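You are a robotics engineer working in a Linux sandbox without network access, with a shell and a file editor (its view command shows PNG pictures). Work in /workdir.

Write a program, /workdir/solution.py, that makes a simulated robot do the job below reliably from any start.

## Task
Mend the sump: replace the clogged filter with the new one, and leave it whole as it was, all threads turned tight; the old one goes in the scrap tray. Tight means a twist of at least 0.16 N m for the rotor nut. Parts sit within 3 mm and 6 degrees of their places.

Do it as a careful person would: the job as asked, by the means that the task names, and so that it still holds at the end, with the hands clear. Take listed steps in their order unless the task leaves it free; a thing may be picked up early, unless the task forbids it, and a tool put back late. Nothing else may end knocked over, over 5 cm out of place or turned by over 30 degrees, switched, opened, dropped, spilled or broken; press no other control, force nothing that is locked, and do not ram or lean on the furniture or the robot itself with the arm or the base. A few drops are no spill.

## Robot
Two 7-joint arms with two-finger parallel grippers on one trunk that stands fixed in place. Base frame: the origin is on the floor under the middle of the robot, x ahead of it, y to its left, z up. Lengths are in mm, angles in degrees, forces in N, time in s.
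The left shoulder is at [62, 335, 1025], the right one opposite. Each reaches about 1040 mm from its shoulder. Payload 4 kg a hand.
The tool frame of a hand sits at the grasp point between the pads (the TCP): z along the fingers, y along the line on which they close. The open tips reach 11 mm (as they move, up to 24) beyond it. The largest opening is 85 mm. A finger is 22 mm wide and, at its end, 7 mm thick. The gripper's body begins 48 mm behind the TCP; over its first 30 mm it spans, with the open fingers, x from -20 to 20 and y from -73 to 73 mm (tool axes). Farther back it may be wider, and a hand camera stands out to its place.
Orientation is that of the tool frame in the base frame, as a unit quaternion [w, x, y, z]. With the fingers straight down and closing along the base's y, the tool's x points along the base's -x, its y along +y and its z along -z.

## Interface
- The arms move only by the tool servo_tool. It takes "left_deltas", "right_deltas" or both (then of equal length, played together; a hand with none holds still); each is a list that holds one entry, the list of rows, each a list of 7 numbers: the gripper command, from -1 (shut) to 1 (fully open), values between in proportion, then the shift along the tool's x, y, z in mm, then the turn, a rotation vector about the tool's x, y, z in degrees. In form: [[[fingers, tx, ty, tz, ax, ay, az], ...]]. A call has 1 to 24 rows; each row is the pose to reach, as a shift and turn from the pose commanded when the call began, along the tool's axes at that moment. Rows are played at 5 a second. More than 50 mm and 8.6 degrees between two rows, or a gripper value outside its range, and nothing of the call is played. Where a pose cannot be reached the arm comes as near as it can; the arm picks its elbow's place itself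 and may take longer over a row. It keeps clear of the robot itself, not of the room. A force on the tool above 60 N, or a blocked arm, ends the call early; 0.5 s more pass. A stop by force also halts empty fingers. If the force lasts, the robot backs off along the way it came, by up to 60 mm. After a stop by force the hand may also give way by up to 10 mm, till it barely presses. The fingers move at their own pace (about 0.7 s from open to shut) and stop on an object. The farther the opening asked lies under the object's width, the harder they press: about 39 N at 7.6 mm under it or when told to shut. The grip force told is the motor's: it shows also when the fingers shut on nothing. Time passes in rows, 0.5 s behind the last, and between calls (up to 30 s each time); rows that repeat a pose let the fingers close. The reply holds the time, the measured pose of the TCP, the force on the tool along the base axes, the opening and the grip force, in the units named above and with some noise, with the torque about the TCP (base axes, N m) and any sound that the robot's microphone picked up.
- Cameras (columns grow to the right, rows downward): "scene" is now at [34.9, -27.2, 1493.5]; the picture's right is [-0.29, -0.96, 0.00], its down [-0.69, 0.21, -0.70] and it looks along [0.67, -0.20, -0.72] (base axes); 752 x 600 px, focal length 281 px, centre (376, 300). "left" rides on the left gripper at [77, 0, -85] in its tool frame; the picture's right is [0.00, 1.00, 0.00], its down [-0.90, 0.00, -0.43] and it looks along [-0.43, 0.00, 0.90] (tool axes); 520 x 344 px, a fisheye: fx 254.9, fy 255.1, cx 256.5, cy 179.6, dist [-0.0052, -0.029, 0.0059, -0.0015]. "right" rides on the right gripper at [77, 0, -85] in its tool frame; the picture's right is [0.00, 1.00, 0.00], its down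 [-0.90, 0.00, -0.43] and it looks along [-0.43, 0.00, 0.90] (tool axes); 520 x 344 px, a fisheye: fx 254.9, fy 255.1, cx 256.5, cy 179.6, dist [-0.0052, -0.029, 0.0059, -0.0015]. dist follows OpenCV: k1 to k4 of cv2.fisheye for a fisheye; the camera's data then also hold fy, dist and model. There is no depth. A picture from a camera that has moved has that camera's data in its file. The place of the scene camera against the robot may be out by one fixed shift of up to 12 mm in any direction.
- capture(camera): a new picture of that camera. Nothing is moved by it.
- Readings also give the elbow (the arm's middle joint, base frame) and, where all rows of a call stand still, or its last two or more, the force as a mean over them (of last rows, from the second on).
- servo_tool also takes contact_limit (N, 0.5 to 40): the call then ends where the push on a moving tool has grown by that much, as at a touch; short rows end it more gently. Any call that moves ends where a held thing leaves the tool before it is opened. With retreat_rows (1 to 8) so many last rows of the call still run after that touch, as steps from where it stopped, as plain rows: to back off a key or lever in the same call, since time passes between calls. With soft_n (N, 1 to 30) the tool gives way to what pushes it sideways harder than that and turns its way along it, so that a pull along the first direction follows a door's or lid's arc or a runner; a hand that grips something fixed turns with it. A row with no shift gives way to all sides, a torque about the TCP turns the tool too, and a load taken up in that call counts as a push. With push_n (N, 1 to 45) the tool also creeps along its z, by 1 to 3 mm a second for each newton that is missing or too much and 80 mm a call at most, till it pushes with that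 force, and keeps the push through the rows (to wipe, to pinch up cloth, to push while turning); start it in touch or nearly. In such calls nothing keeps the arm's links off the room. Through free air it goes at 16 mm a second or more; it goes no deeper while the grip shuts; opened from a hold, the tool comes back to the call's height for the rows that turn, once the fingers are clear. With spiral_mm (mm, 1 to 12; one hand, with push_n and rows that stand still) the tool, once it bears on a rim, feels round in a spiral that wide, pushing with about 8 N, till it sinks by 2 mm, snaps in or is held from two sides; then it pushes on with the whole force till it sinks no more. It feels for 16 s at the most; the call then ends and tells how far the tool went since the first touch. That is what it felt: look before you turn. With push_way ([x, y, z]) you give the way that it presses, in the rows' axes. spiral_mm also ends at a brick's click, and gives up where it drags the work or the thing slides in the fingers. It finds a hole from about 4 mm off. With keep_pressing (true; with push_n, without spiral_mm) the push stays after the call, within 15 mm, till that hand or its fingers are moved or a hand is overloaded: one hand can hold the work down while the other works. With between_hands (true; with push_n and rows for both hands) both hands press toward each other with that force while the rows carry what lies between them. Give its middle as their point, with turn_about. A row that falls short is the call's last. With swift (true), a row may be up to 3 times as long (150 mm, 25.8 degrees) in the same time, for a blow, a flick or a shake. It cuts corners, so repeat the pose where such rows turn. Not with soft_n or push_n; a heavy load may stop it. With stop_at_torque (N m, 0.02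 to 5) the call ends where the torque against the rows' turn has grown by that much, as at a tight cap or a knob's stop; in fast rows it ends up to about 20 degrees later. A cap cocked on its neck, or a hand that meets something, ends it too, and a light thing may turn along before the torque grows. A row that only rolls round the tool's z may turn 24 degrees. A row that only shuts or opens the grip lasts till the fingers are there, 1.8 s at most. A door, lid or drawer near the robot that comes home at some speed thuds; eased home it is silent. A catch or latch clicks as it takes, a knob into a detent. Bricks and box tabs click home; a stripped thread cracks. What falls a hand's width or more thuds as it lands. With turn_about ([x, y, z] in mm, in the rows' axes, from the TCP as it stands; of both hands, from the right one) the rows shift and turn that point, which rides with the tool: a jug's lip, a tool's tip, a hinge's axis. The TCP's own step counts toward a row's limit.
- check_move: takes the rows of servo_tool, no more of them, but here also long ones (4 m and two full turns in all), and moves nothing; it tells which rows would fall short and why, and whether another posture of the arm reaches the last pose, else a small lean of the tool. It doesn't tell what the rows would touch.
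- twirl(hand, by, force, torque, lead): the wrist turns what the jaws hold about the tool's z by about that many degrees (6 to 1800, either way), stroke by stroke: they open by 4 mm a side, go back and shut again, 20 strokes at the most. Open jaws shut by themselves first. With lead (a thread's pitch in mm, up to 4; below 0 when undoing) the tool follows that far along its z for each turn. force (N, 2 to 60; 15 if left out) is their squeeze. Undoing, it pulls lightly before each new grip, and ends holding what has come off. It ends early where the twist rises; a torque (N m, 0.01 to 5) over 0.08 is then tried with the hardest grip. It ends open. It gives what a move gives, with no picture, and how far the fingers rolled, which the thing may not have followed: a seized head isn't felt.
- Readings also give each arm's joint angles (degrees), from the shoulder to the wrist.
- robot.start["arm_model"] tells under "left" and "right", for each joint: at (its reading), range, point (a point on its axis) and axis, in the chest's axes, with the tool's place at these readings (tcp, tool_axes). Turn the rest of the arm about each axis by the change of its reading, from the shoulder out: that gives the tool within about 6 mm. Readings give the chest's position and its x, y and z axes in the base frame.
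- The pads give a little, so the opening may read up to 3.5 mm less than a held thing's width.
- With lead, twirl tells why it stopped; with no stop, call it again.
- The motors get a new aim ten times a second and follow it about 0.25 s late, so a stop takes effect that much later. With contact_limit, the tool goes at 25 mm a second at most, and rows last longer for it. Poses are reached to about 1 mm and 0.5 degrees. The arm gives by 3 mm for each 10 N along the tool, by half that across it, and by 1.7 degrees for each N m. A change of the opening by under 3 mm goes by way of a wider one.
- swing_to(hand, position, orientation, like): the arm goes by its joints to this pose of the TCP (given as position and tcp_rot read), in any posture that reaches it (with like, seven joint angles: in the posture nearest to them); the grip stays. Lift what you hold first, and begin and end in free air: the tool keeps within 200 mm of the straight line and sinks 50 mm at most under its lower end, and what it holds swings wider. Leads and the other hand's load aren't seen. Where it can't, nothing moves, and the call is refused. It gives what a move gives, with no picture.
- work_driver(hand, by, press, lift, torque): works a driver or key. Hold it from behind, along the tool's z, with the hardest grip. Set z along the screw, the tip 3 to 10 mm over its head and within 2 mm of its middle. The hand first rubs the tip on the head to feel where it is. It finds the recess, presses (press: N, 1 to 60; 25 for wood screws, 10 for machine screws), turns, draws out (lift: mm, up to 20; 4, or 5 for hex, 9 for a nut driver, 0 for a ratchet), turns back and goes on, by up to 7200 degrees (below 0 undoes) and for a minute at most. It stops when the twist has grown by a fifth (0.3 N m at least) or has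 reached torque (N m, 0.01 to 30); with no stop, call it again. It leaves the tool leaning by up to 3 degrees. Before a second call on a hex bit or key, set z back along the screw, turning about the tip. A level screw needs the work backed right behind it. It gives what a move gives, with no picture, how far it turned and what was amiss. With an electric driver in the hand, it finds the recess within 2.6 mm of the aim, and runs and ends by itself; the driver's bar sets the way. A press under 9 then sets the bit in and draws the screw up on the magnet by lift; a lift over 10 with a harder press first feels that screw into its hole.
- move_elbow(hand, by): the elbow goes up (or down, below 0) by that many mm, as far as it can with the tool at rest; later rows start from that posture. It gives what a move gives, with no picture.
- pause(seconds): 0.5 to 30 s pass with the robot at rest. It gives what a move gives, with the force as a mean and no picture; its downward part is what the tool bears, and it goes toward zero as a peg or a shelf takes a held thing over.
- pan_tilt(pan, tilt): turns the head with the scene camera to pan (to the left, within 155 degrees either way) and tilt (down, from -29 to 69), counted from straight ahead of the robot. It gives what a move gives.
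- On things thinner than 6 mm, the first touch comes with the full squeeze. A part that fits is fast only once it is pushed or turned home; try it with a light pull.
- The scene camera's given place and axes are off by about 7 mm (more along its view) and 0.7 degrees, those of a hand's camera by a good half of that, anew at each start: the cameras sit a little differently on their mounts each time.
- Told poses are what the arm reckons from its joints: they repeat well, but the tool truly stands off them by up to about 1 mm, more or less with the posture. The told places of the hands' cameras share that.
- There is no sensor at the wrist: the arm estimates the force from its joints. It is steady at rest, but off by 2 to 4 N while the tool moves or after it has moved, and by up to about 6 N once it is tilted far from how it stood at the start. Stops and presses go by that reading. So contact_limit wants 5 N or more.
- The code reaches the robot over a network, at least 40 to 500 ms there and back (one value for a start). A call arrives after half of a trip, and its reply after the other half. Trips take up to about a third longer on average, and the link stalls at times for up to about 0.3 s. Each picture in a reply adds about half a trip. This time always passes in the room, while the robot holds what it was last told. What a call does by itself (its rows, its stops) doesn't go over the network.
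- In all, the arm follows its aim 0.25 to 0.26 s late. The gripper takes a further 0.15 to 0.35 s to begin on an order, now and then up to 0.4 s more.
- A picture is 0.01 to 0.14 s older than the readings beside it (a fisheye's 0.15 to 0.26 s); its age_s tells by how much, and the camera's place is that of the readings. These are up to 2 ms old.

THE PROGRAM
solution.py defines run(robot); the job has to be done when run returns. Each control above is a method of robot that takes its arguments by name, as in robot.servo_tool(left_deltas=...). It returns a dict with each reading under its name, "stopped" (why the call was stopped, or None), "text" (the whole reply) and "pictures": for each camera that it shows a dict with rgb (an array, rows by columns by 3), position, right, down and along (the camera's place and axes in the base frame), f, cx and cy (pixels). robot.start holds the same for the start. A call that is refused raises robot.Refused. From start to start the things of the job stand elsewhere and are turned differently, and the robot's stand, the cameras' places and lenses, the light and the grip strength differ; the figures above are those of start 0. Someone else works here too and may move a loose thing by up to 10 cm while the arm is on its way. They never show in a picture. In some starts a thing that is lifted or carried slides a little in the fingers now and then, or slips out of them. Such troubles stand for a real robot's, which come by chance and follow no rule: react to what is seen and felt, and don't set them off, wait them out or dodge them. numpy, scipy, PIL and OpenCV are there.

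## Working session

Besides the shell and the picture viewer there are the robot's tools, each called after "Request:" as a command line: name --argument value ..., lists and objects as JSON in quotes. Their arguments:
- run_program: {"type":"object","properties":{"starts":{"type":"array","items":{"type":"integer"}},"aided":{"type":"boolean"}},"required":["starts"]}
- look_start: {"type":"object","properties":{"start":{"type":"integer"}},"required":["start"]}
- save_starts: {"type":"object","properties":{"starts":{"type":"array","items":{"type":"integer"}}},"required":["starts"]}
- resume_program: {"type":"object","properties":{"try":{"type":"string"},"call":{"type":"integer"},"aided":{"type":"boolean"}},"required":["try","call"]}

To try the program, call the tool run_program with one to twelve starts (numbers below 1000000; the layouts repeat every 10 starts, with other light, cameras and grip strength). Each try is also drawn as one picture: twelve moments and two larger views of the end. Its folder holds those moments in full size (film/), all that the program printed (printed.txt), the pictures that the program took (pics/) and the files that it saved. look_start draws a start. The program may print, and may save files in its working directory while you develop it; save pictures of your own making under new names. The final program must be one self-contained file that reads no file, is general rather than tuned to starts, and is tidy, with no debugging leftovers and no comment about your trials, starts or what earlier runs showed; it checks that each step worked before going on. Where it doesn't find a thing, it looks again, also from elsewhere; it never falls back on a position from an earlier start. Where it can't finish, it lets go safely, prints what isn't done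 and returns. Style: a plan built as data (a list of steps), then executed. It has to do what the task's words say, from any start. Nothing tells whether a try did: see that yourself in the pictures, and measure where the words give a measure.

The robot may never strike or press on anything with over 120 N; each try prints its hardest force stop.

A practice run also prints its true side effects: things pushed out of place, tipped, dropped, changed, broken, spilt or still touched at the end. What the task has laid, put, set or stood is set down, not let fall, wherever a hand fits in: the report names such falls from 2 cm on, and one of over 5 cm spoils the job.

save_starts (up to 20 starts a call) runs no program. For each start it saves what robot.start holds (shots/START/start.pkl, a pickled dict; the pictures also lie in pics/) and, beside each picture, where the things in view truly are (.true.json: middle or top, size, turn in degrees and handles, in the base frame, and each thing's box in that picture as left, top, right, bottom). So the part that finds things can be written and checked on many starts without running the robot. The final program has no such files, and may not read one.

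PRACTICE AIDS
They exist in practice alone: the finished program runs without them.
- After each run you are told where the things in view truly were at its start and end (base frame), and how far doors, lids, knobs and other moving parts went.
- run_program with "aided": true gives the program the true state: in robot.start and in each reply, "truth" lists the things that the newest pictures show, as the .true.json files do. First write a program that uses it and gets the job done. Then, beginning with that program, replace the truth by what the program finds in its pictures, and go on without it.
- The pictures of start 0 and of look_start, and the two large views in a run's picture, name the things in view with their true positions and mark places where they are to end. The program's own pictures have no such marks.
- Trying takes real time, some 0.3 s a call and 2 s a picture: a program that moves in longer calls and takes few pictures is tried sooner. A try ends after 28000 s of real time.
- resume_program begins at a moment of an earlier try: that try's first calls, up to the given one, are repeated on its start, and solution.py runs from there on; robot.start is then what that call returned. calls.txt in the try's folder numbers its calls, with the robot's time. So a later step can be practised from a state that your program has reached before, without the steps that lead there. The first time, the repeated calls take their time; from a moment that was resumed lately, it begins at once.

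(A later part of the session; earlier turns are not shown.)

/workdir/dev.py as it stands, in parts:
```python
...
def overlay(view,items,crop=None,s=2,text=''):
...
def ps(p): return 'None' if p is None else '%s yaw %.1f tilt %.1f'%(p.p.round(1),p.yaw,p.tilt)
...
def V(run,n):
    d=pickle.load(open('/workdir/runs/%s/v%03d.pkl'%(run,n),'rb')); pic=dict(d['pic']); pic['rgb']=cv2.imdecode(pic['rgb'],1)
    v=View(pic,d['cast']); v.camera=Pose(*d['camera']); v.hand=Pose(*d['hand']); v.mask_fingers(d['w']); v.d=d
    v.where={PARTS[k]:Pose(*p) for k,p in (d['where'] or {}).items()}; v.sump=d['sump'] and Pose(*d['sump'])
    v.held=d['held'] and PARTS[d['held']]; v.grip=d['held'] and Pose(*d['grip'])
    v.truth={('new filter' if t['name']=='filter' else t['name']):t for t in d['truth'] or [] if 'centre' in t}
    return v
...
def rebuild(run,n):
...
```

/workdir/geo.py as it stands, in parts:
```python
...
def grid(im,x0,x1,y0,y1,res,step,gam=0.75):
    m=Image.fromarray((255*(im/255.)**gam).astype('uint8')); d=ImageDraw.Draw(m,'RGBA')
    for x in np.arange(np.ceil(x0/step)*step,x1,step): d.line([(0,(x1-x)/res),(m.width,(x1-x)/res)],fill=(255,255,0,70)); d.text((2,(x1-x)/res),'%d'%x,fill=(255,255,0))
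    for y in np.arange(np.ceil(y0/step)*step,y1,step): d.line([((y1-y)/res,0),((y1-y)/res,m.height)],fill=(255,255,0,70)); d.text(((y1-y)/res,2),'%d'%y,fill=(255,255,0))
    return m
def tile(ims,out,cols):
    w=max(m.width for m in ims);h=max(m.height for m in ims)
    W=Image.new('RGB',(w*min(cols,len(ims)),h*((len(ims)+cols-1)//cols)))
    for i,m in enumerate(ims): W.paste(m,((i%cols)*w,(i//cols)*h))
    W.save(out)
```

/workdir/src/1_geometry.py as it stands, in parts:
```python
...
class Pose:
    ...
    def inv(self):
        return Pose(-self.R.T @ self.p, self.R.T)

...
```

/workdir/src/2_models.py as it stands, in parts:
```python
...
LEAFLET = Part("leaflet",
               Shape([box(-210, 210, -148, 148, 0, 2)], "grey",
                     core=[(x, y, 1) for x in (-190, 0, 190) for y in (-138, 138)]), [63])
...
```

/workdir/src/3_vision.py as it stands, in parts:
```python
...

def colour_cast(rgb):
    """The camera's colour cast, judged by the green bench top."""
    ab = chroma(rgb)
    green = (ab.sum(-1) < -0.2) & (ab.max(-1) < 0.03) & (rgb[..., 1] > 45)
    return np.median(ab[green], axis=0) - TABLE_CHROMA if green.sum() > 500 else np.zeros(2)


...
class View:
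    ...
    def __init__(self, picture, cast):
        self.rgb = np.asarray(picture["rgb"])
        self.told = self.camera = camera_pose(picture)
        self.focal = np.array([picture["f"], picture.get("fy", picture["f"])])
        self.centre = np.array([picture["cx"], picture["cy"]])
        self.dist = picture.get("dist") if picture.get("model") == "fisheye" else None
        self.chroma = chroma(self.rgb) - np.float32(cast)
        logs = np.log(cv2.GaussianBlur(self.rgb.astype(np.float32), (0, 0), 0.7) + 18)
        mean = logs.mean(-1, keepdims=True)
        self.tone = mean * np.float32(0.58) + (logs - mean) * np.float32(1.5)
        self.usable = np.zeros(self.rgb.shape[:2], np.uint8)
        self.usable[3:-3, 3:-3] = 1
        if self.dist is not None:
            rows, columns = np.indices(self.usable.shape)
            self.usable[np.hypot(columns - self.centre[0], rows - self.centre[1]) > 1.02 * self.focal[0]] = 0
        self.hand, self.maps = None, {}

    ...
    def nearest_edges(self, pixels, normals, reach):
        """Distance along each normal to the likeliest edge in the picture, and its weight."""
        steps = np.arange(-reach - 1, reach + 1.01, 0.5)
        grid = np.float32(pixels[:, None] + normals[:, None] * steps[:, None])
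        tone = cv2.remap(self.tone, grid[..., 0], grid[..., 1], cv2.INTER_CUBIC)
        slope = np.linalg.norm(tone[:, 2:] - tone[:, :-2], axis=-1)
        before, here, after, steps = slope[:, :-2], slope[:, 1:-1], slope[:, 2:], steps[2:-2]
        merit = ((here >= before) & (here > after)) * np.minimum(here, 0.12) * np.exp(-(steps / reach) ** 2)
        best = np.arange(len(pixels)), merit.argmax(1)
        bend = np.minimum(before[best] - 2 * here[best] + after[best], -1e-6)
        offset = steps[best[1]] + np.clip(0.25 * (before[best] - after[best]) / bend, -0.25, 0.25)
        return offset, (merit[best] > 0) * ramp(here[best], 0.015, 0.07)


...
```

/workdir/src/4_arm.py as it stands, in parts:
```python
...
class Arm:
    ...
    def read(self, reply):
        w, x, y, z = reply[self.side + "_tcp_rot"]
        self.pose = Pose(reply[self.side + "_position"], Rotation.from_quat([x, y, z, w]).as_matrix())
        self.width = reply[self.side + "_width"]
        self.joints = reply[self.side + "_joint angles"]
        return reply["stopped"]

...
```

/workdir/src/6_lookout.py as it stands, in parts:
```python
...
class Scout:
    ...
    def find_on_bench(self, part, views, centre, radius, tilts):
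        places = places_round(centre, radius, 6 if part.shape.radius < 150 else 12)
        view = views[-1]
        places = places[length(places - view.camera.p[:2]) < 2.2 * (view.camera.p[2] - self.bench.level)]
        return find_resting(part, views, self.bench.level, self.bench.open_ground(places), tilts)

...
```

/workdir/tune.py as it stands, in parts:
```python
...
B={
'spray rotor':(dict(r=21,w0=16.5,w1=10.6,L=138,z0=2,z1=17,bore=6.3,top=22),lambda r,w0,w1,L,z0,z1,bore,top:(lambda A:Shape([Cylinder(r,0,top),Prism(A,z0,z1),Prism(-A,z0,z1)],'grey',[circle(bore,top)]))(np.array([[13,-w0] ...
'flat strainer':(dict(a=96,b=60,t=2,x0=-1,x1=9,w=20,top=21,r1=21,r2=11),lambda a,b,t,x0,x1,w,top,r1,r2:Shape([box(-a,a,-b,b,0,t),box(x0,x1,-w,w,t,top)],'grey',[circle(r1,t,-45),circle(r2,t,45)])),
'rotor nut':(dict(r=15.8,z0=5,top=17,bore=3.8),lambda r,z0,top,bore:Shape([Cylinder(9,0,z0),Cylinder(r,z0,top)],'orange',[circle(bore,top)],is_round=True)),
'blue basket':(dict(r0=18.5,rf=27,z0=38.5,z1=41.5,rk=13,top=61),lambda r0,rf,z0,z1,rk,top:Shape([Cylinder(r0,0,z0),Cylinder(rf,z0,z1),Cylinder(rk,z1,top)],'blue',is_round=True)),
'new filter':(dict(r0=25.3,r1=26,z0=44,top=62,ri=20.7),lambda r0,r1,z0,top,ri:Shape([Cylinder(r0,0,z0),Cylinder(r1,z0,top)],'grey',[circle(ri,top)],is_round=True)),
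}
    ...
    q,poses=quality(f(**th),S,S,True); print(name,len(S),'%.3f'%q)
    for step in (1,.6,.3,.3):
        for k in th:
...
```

```bash
cd /workdir && python3 - <<'E'
from dev import *
J,v=rebuild('012_start0',25); b=J.bench
print({p.name:ps(q) for p,q in b.where.items()})
ims=[]
for n in (6,10,14,18):
    u=V('012_start0',n); u.camera=u.told@(v.told.inv()@v.camera)
    f=J.find_on_bench(LEAFLET,[u],b.sump.p,700,[63]); print(n,f[0],ps(f[1]))
    ims.append(overlay(u,[(LEAFLET.shape,f[1])],s=1.4))
tile(ims,'v/a.png',2)
E
```

```text
{'clogged filter': '[ 667.5 -159.5  745.5] yaw -89.7 tilt 0.0', 'leaflet': '[ 567.5 -270.   871.3] yaw -89.8 tilt 63.0', 'new filter': '[727.2 -18.8 739.7] yaw 4.2 tilt 0.0', 'scrap tray': '[ 709.5 -558.5  739.4] yaw -112.4 tilt 0.0', 'flat strainer': '[ 667.8 -204.5  808.5] yaw -89.7 tilt 0.0', 'spray rotor': '[ 668.  -249.5  841.5] yaw -89.7 tilt 0.0', 'blue basket': '[ 667.5 -159.5  771.5] yaw -89.7 tilt 0.0', 'rotor nut': '[ 668.  -249.5  864.5] yaw -89.7 tilt 0.0'}
6 1.014211650465103 [ 567.5 -270.   871.3] yaw -89.8 tilt 63.0
10 0.7790278601600868 [ 959.4 -286.1  871.4] yaw -82.2 tilt 63.0
14 0.7936625668206013 [ 959.2 -284.7  871.4] yaw -82.2 tilt 63.0
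18 0.6065166117299791 [ 564.9 -151.1  871.3] yaw -89.9 tilt 63.0
```

View /workdir/v/a.png

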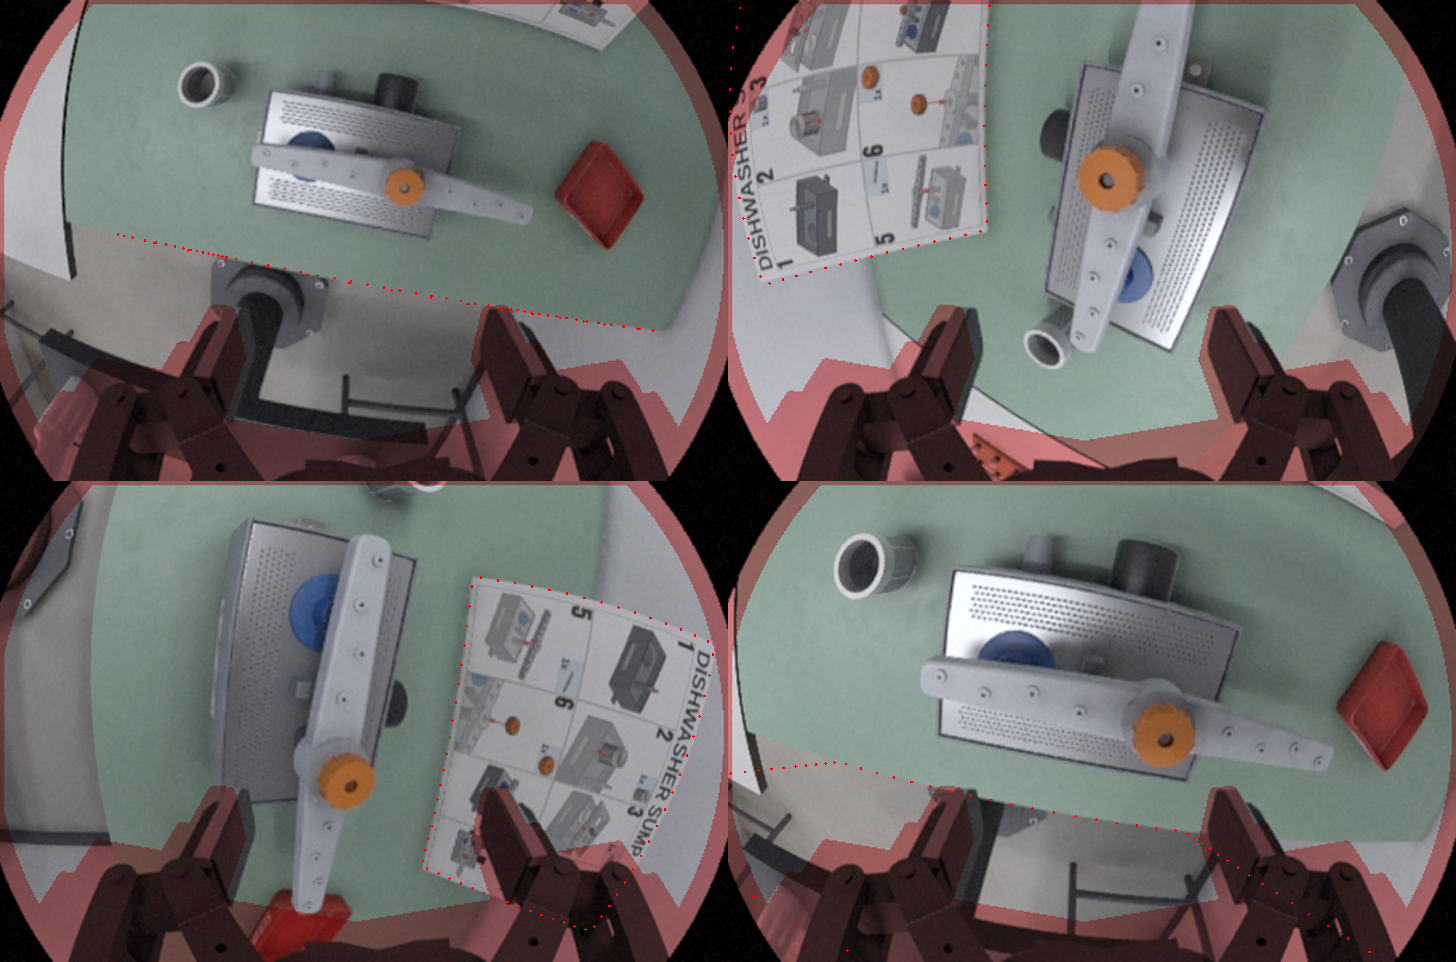

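```bash
cd /workdir && python3 - <<'E'
v=open('src/3_vision.py').read()
v=v.replace('''        logs = np.log(cv2.GaussianBlur(self.rgb.astype(np.float32), (0, 0), 0.7) + 18)
        mean = logs.mean(-1, keepdims=True)
        self.tone = mean * np.float32(0.58) + (logs - mean) * np.float32(1.5)
''','''        self.smooth = cv2.GaussianBlur(self.rgb.astype(np.float32), (0, 0), 0.7) + 18
        self.tone = vivid(np.log(self.smooth))
''')
v=v.replace('''def colour_cast(''','''def vivid(colours):
    """The colours, with hue counting for more than brightness."""
    mean = colours.mean(-1, keepdims=True)
    return mean * np.float32(0.58) + (colours - mean) * np.float32(1.5)


def colour_cast(''')
v=v.replace('''        tone = cv2.remap(self.tone, grid[..., 0], grid[..., 1], cv2.INTER_CUBIC)
''','''        tone = cv2.remap(self.smooth, grid[..., 0], grid[..., 1], cv2.INTER_CUBIC)
        tone = vivid(tone / np.maximum(tone.mean(1, keepdims=True), 18))
''')
open('src/3_vision.py','w').write(v)
t=open('tune.py').read()
t=t.replace("dict(r=21,w0=16.5,w1=10.6,L=138,z0=2,z1=17,bore=6.3,top=22)","dict(r=21,w0=16.6,w1=10.6,L=138,z0=3,z1=18,bore=6.3,top=22)")
t=t.replace("dict(a=96,b=60,t=2,x0=-1,x1=9,w=20,top=21,r1=21,r2=11)","dict(a=96,b=60,t=2,x0=0,x1=10,w=20,top=21,r1=21,r2=11)")
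t=t.replace("dict(r=15.8,z0=5,","dict(r=15.8,z0=6,").replace("dict(r0=18.5,rf=27,z0=38.5,z1=41.5,rk=13,top=61)","dict(r0=17.5,rf=27,z0=39,z1=42,rk=12,top=61)").replace("dict(r0=25.3,r1=26,z0=44,top=62,ri=20.7)","dict(r0=23.6,r1=26,z0=46,top=62,ri=21)")
t=t.replace("for step in (1,.6,.3,.3)","for step in (.5,.3,.2)")
open('tune.py','w').write(t)
E
(python3 tune.py "spray rotor,rotor nut,blue basket" "012_start[27]" > v/t1.txt 2>&1 &  python3 tune.py "flat strainer,new filter" "012_start[27]" > v/t2.txt 2>&1; wait); cat v/t1.txt v/t2.txt
```

```text
spray rotor 8 0.692
  0.692 {'r': 21.0, 'w0': 16.6, 'w1': 10.6, 'L': 138.0, 'z0': 3.0, 'z1': 18.0, 'bore': 6.3, 'top': 22.0}
  0.710 {'r': 21.3, 'w0': 16.6, 'w1': 10.6, 'L': 138.0, 'z0': 3.0, 'z1': 17.7, 'bore': 6.3, 'top': 22.3}
  0.721 {'r': 21.3, 'w0': 16.6, 'w1': 10.8, 'L': 138.0, 'z0': 2.8, 'z1': 17.7, 'bore': 6.5, 'top': 22.3}
rotor nut 8 0.680
  0.703 {'r': 15.8, 'z0': 5.5, 'top': 17.0, 'bore': 3.8}
  0.739 {'r': 15.8, 'z0': 5.5, 'top': 17.0, 'bore': 4.1}
  0.739 {'r': 15.8, 'z0': 5.5, 'top': 17.0, 'bore': 4.1}
blue basket 4 0.611
  0.632 {'r0': 17.5, 'rf': 27.0, 'z0': 39.0, 'z1': 42.5, 'rk': 12.0, 'top': 61.0}
  0.655 {'r0': 17.5, 'rf': 27.3, 'z0': 39.6, 'z1': 42.5, 'rk': 12.0, 'top': 61.0}
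  0.660 {'r0': 17.7, 'rf': 27.3, 'z0': 40.0, 'z1': 42.5, 'rk': 12.0, 'top': 60.8}
flat strainer 9 0.653
  0.673 {'a': 96.0, 'b': 60.5, 't': 2.0, 'x0': 1.0, 'x1': 10.0, 'w': 19.5, 'top': 21.0, 'r1': 21.0, 'r2': 11.0}
  0.698 {'a': 96.3, 'b': 60.5, 't': 2.3, 'x0': 0.7, 'x1': 10.0, 'w': 19.5, 'top': 21.3, 'r1': 21.0, 'r2': 10.7}
  0.712 {'a': 96.3, 'b': 60.3, 't': 2.5, 'x0': 0.7, 'x1': 9.8, 'w': 19.5, 'top': 21.3, 'r1': 21.0, 'r2': 10.7}
new filter 13 0.737
  0.771 {'r0': 23.6, 'r1': 26.0, 'z0': 45.5, 'top': 62.5, 'ri': 21.0}
  0.774 {'r0': 23.6, 'r1': 26.0, 'z0': 46.1, 'top': 62.5, 'ri': 21.0}
  0.811 {'r0': 23.6, 'r1': 26.2, 'z0': 46.5, 'top': 62.7, 'ri': 21.2}
```

```bash
cd /workdir && ls && wc -l src/*.py && cat src/1_geometry.py src/2_models.py
```

```text
cal0.npy
dev.py
devtail.py
dump.py
e1.py
geo.py
lib0.py
m1.py
m2.py
meas.py
mk.sh
mont.py
pics
runs
shots
solution.py
src
start0
t1.py
t2.py
t3.py
t4.py
tune.py
v
  247 src/1_geometry.py
  121 src/2_models.py
  368 src/3_vision.py
  126 src/4_arm.py
  141 src/5_bench.py
  196 src/6_lookout.py
  241 src/7_job.py
 1440 total
"""Replace the clogged filter of a dishwasher sump.

The sump is taken apart from the top (nut, rotor, basket, strainer), the filters are
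exchanged, and it is built up again.  Parts are found by fitting models of their outlines
to the hand camera's pictures.  Lengths are in mm, angles in degrees, forces in N.
"""
import functools
import itertools
import math
from typing import NamedTuple

import cv2
import numpy as np
from scipy.spatial.transform import Rotation

# ---------------------------------------------------------------- geometry

UP = np.array([0.0, 0.0, 1.0])
FINGERS_DOWN = np.diag([-1.0, 1.0, -1.0])


def rot(x=0.0, y=0.0, z=0.0):
    return Rotation.from_rotvec([x, y, z], degrees=True).as_matrix()


def rotvec(matrix):
    return Rotation.from_matrix(matrix).as_rotvec(degrees=True)


def unit(v):
    return v / (np.linalg.norm(v, axis=-1, keepdims=True) + 1e-12)


def wrap(angle):
    return (angle + 180.0) % 360.0 - 180.0


def length(v):
    return np.linalg.norm(v, axis=-1)


def bearing(v):
    return np.degrees(np.arctan2(v[..., 1], v[..., 0]))


def angle_between(a, b):
    return np.degrees(np.arccos(np.clip((unit(a) * unit(b)).sum(-1), -1.0, 1.0)))


def twist(R):
    """How much of a rotation is a turn about the z axis."""
    return np.degrees(np.arctan2(R[..., 1, 0] - R[..., 0, 1], R[..., 0, 0] + R[..., 1, 1]))


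def swing(a, b):
    """Rotation vector of the shortest turn that takes direction a to direction b."""
    return unit(np.cross(a, b)) * angle_between(a, b)


def ramp(value, zero, one):
    return np.clip((value - zero) / (one - zero), 0.0, 1.0)


class Pose:
    """A place and a rotation, or an array of them."""

    def __init__(self, p=(0.0, 0.0, 0.0), R=np.eye(3)):
        self.p, self.R = np.array(p, float), np.array(R, float)

    @staticmethod
    def stack(poses):
        return Pose([pose.p for pose in poses], [pose.R for pose in poses])

    def __getitem__(self, index):
        return Pose(self.p[index], self.R[index])

    def __matmul__(self, other):
        return Pose(self.p + (self.R @ other.p[..., None])[..., 0], self.R @ other.R)

    def __call__(self, points):
        return np.asarray(points, float) @ self.R.T + self.p

    def inv(self):
        return Pose(-self.R.T @ self.p, self.R.T)

    def shifted(self, v):
        return Pose(self.p + v, self.R)

    def raised(self, dz):
        return self.shifted(UP * dz)

    def backed(self, distance):
        return self.shifted(-distance * self.axis)

    def spun(self, angle):
        """The same pose, turned about its own z axis."""
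        return Pose(self.p, self.R @ rot(z=angle))

    def apart(self, other):
        """Distance and angle to another pose."""
        return length(other.p - self.p), length(rotvec(other.R @ self.R.T))

    @property
    def axis(self):
        return self.R[..., 2]

    @property
    def tilt(self):
        return angle_between(self.axis, UP)

    @property
    def yaw(self):
        return bearing(self.R[..., 0])


def circle(radius, z, x=0.0):
    """Points and tangents along a level circle."""
    a = np.linspace(0, 2 * np.pi, int(12 + 1.3 * radius), endpoint=False)
    return (np.c_[x + radius * np.cos(a), radius * np.sin(a), np.full(len(a), z)],
            np.c_[-np.sin(a), np.cos(a), np.zeros(len(a))])


def segment(a, b):
    """Points and tangents along a straight line."""
    a, b = np.array(a, float), np.array(b, float)
    n = max(1, round(0.9 * math.sqrt(np.linalg.norm(b - a))))
    return a + np.outer((np.arange(n) + 0.5) / n, b - a), np.tile(unit(b - a), (n, 1))


def polygon(corners, z):
    return [segment([*a, z], [*b, z]) for a, b in zip(corners, np.roll(corners, -1, 0))]


def rectangle(x0, x1, y0, y1):
    return np.array([[x0, y0], [x1, y0], [x1, y1], [x0, y1]], float)


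class Prism:
    """Convex solid: a counter-clockwise outline between two heights."""

    def __init__(self, corners, z0, z1):
        self.corners, self.z0, self.z1 = np.array(corners, float), z0, z1
        along = unit(np.roll(self.corners, -1, 0) - self.corners)
        self.normals = np.r_[np.c_[along[:, 1], -along[:, 0], 0 * along[:, 0]], [UP, -UP]]
        self.offsets = np.r_[(self.normals[:-2, :2] * self.corners).sum(1), z1, -z0]

    def gap(self, points):
        return (points @ self.normals.T - self.offsets).max(-1)

    def crosses(self, start, ends):
        """Which straight lines from start to the ends pass through the solid."""
        room = self.offsets - 0.2 - self.normals @ start
        rate = (ends - start) @ self.normals.T
        t = room / np.where(np.abs(rate) < 1e-9, 1e-9, rate)
        enter = np.where(rate <= -1e-9, t, 0.0).max(1)
        return enter < np.where(rate > -1e-9, t, 1.0).min(1)

    def edges(self, eye):
        if self.z1 - self.z0 < 2.5:
            return polygon(self.corners, self.z1 if eye[2] > self.z1 else self.z0)
        return (polygon(self.corners, self.z0) + polygon(self.corners, self.z1)
                + [segment([*c, self.z0], [*c, self.z1]) for c in self.corners])

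    def hull(self):
        rims = [e[0] for z in (self.z0, self.z1) for e in polygon(self.corners, z)]
        return np.concatenate(rims + [self.uprights(self.corners)])

    def uprights(self, corners):
        heights = np.linspace(self.z0, self.z1, 2 + int((self.z1 - self.z0) / 12))
        return np.array([[*c, z] for c in corners for z in heights])


class Cylinder(Prism):
    def __init__(self, radius, z0, z1, x=0.0):
        a = np.linspace(0, 2 * np.pi, 20, endpoint=False)
        super().__init__(np.c_[x + radius * np.cos(a), radius * np.sin(a)], z0, z1)
        self.radius, self.x = radius, x

    def edges(self, eye):
        lines = [circle(self.radius, z, self.x) for z in (self.z0, self.z1)]
        dx, dy = eye[0] - self.x, eye[1]
        if math.hypot(dx, dy) > 1.2 * self.radius:
            half = math.acos(self.radius / math.hypot(dx, dy))
            for a in (math.atan2(dy, dx) - half, math.atan2(dy, dx) + half):
                xy = [self.x + self.radius * math.cos(a), self.radius * math.sin(a)]
                lines.append(segment([*xy, self.z0], [*xy, self.z1]))
        return lines

    def hull(self):
        rims = [circle(self.radius, z, self.x)[0] for z in (self.z0, self.z1)]
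        return np.concatenate(rims + [self.uprights(self.corners[::4])])


def box(x0, x1, y0, y1, z0, z1):
    return Prism(rectangle(x0, x1, y0, y1), z0, z1)


class Shape:
    """A thing's solids, and the edges that a camera sees of it."""

    def __init__(self, solids, colour=None, marks=(), drawn=None, core=(), is_round=False):
        self.solids, self.colour, self.marks, self.is_round = solids, colour, list(marks), is_round
        self.drawn = solids if drawn is None else drawn
        self.hull = np.concatenate([s.hull() for s in solids])
        self.middle = (self.hull.min(0) + self.hull.max(0)) / 2
        self.radius = np.linalg.norm(self.hull - self.middle, axis=1).max()
        self.core = np.array(core if len(core) else [self.middle], float)
        self.sketches = {}

    def gap(self, points):
        return np.min([s.gap(points) for s in self.solids], axis=0)

    def hides(self, eye, points):
        return np.any([s.crosses(eye, points) for s in self.solids], axis=0)

    def outline(self, eye):
        """Edge points in view of the eye, their tangents, and which lie on the silhouette.

        On the silhouette the tangents run counter-clockwise round the thing as the eye sees it.
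        """
        lines = self.marks + [e for s in self.drawn for e in s.edges(eye)]
        points, tangents = (np.concatenate(part) for part in zip(*lines))
        seen = ~self.hides(eye, points)
        points, tangents = points[seen], tangents[seen]
        side = 1.5 * unit(np.cross(points - eye, tangents))
        right, left = (~self.hides(eye, eye + 4 * (points + s - eye)) for s in (side, -side))
        return points, np.where(left[:, None], -tangents, tangents), right ^ left

    def sketch(self, direction):
        """A sparse outline, kept for each coarse direction of view."""
        if direction not in self.sketches:
            points, tangents, outer = self.outline(
                self.middle + unit(np.array(direction, float)) * (150 + self.radius))
            pick = np.unique(np.linspace(0, len(points) - 1, 56).astype(int))
            self.sketches[direction] = points[pick], tangents[pick], outer[pick]
        return self.sketches[direction]


def gap_between(a, pose_a, b, pose_b):
    """About how far two shapes are from touching; below 0 where they overlap."""
    rough = length(pose_a(a.middle) - pose_b(b.middle)) - a.radius - b.radius
    if rough > 30:
        return rough
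    relative = pose_a.inv() @ pose_b
    return min(a.gap(relative(b.hull)).min(), b.gap(relative.inv()(a.hull)).min())


# ---------------------------------------------------------------- the hand

PAD_DEPTH = 8.0     # from the finger tips back to where the pads bear


def tip_reach(width):
    """How far the finger tips stand beyond the TCP at this opening."""
    return math.sqrt(57.0 ** 2 - (width / 2 - 5) ** 2) - 32.5


def finger_boxes(width):
    """The fingers in the tool frame, as (x0, x1, y0, y1, z0, z1)."""
    tip, y = tip_reach(width), width / 2
    spans = [(11, y, y + 7, tip - 20, tip), (11, y, y + 11, tip - 38, tip - 20),
             (16, y, y + 31, tip - 56, tip - 38), (20, 0, max(66, y + 31), -80, min(-40, tip - 56))]
    return [(-x, x, *sorted((s * y0, s * y1)), z0, z1) for x, y0, y1, z0, z1 in spans for s in (1, -1)]


@functools.lru_cache(None)
def hand_shape(width):
    """The fingers, the hand camera and the wrist, in the tool frame."""
    return Shape([box(*b) for b in finger_boxes(width)]
                 + [box(40, 98, -22, 22, -130, -72), Cylinder(40, -150, -80), Cylinder(48, -360, -150)])


class Grip(NamedTuple):
    pose: Pose      # of the tool, in the frame of the part
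    width: float
    lean: float     # from the part's axis


def grips_on(width, tip_z, azimuths, leans):
    """Grips across a part's axis whose finger tips end at tip_z; leans over 90 come from below."""
    grips = []
    for azimuth, lean, side in itertools.product(azimuths, leans, (1, -1)):
        if side > 0 or lean % 180:
            R = rot(z=azimuth) @ rot(y=side * lean) @ FINGERS_DOWN
            dip = PAD_DEPTH * abs(R[2, 2]) + 11 * abs(R[2, 0])
            pads = Pose(UP * (tip_z + (dip if lean <= 90 else -dip)), R)
            grips.append(Grip(pads.backed(tip_reach(width) - PAD_DEPTH), width, lean))
    return grips


# ---------------------------------------------------------------- the things of the job

class Part:
    """A loose thing.  Its frame is at the middle of its foot, with z up as it is built in."""

    def __init__(self, name, shape, rests, seat=(0, 0, 0), entry=0.0, grips=(), exposed=None):
        self.name, self.shape = name, shape
        self.rests = rests                  # tilts at which it can lie on something level
        self.seat = Pose(seat)              # its place in the frame of the sump
        self.entry = entry                  # height over that place at which it enters the sump
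        self.grips = grips
        self.exposed = exposed or shape     # what can be seen of it when it is built in


POST_X, WELL_X, FLOOR_Z, PLATE_Z, RIM_Z, STUD_Z = 45.0, -45.0, 50.0, 70.5, 73.0, 139.0
TRAY_FLOOR = 4.0
ROTOR_ARM = np.array([[15, -16], [136, -10], [136, 10], [15, 16]], float)
ALL_ROUND = range(0, 360, 15)
FROM_ABOVE, FROM_BELOW = (0, 8, 16, 24, 32, 40, 50, 60, 70, 80, 90), (100, 115, 130, 145, 160, 180)


def filter_part(name, colour):
    shape = Shape([Cylinder(25.3, 0, 44), Cylinder(26, 44, 62)], colour, [circle(20.7, 62)],
                  core=[(0, 0, 12), (0, 0, 31), (0, 0, 50)], is_round=True)
    exposed = Shape([Cylinder(26, 44, 62)], colour, [circle(20.7, 62)],
                    core=[(23, 0, 62), (-23, 0, 62), (0, 23, 62), (0, -23, 62)], is_round=True)
    grips = grips_on(52, 47, ALL_ROUND, FROM_ABOVE) + grips_on(51, 30, ALL_ROUND, FROM_BELOW)
    return Part(name, shape, [0, 90, 180], (WELL_X, 0, 6), 44, grips, exposed)


NUT = Part("rotor nut",
           Shape([Cylinder(9, 0, 5), Cylinder(15.8, 5, 17)], "orange",
                 [circle(3.8, 17), circle(3.8, 0)], core=[(8, 0, 11), (-8, 0, 11)], is_round=True),
           [0, 90, 180], (POST_X, 0, 125), 14,
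           grips_on(32, 3, ALL_ROUND, FROM_ABOVE) + grips_on(32, 14, ALL_ROUND, FROM_BELOW))
ROTOR = Part("spray rotor",
             Shape([Cylinder(21, 0, 22), Prism(ROTOR_ARM, 2, 16), Prism(-ROTOR_ARM, 2, 16)], "grey",
                   [circle(6.3, 22)], core=[(x, 0, 12) for x in (-120, -70, -15, 15, 70, 120)]),
             [0], (POST_X, 0, 102), 37, grips_on(42, 4, (0, 180), FROM_ABOVE[:6]))
BASKET = Part("blue basket",
              Shape([Cylinder(18.5, 0, 38.5), Cylinder(27, 38.5, 41.5), Cylinder(13, 41.5, 61)],
                    "blue", core=[(0, 0, 10), (0, 0, 35), (0, 0, 52)], is_round=True),
              [0, 77, 180], (WELL_X, 0, 32), 38.5,
              grips_on(26, 44, ALL_ROUND, FROM_ABOVE) + grips_on(37, 28, ALL_ROUND, FROM_BELOW),
              Shape([Cylinder(27, 38.5, 41.5), Cylinder(13, 41.5, 61)], "blue", is_round=True))
STRAINER = Part("flat strainer",
                Shape([box(-96, 96, -60, 60, 0, 1.5), box(-5, 5, -20, 20, 1.5, 21)], "grey",
                      [circle(20, 1.5, WELL_X), circle(11, 1.5, POST_X)],
                      core=[(x, y, 1) for x in (-80, 0, 80) for y in (-45, 45)]),
                [0], (0, 0, 69), 70,
                grips_on(40, 4, (0, 180), FROM_ABOVE[:4]) + grips_on(10, 4, (90, 270), FROM_ABOVE[:6]))
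OLD_FILTER = filter_part("clogged filter", "brown")
NEW_FILTER = filter_part("new filter", "grey")
TRAY = Part("scrap tray",
            Shape([box(-65, 65, -55, 55, 0, TRAY_FLOOR)]
                  + [box(x - 1.5, x + 1.5, -55, 55, 0, 35) for x in (-63.5, 63.5)]
                  + [box(-65, 65, y - 1.5, y + 1.5, 0, 35) for y in (-53.5, 53.5)], "red",
                  drawn=[box(-64, 64, -54, 54, 0, 35)],
                  core=[(x, y, 20) for x in (-45, 45) for y in (-35, 35)]), [0])
LEAFLET = Part("leaflet",
               Shape([box(-210, 210, -148, 148, 0, 2)], "grey",
                     core=[(x, y, 1) for x in (-190, 0, 190) for y in (-138, 138)]), [63])

HOUSING = Shape(
    [box(-100, 100, -64, 64, 0, FLOOR_Z), box(-60, 45, 64, 106, 0, FLOOR_Z), box(-122, 122, -10, 10, 0, 8),
     Cylinder(10, FLOOR_Z, 102, POST_X), Cylinder(6, 102, 125, POST_X), Cylinder(4, 125, STUD_Z, POST_X)]
    + [box(x - 5, x + 5, -64, 64, FLOOR_Z, RIM_Z) for x in (-95, 95)]
    + [box(-100, 100, y - 5, y + 5, FLOOR_Z, RIM_Z) for y in (-59, 59)])
WHOLE_SUMP = Shape(
    [box(-100, 100, -64, 64, 0, PLATE_Z), Cylinder(21, 102, 124, POST_X),
     Cylinder(15.8, 130, 142, POST_X), Cylinder(27, PLATE_Z, 73.5, WELL_X),
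     Cylinder(13, 73.5, 93, WELL_X)],
    marks=[circle(3.8, 142, POST_X)] + polygon(rectangle(-96, 96, -60, 60), PLATE_Z)
    + polygon(rectangle(-100, 100, -64, 64), RIM_Z))
WHOLE_SUMP.drawn = WHOLE_SUMP.solids[1:]
NUT_MIDDLE = NUT.seat((0, 0, 11))
```

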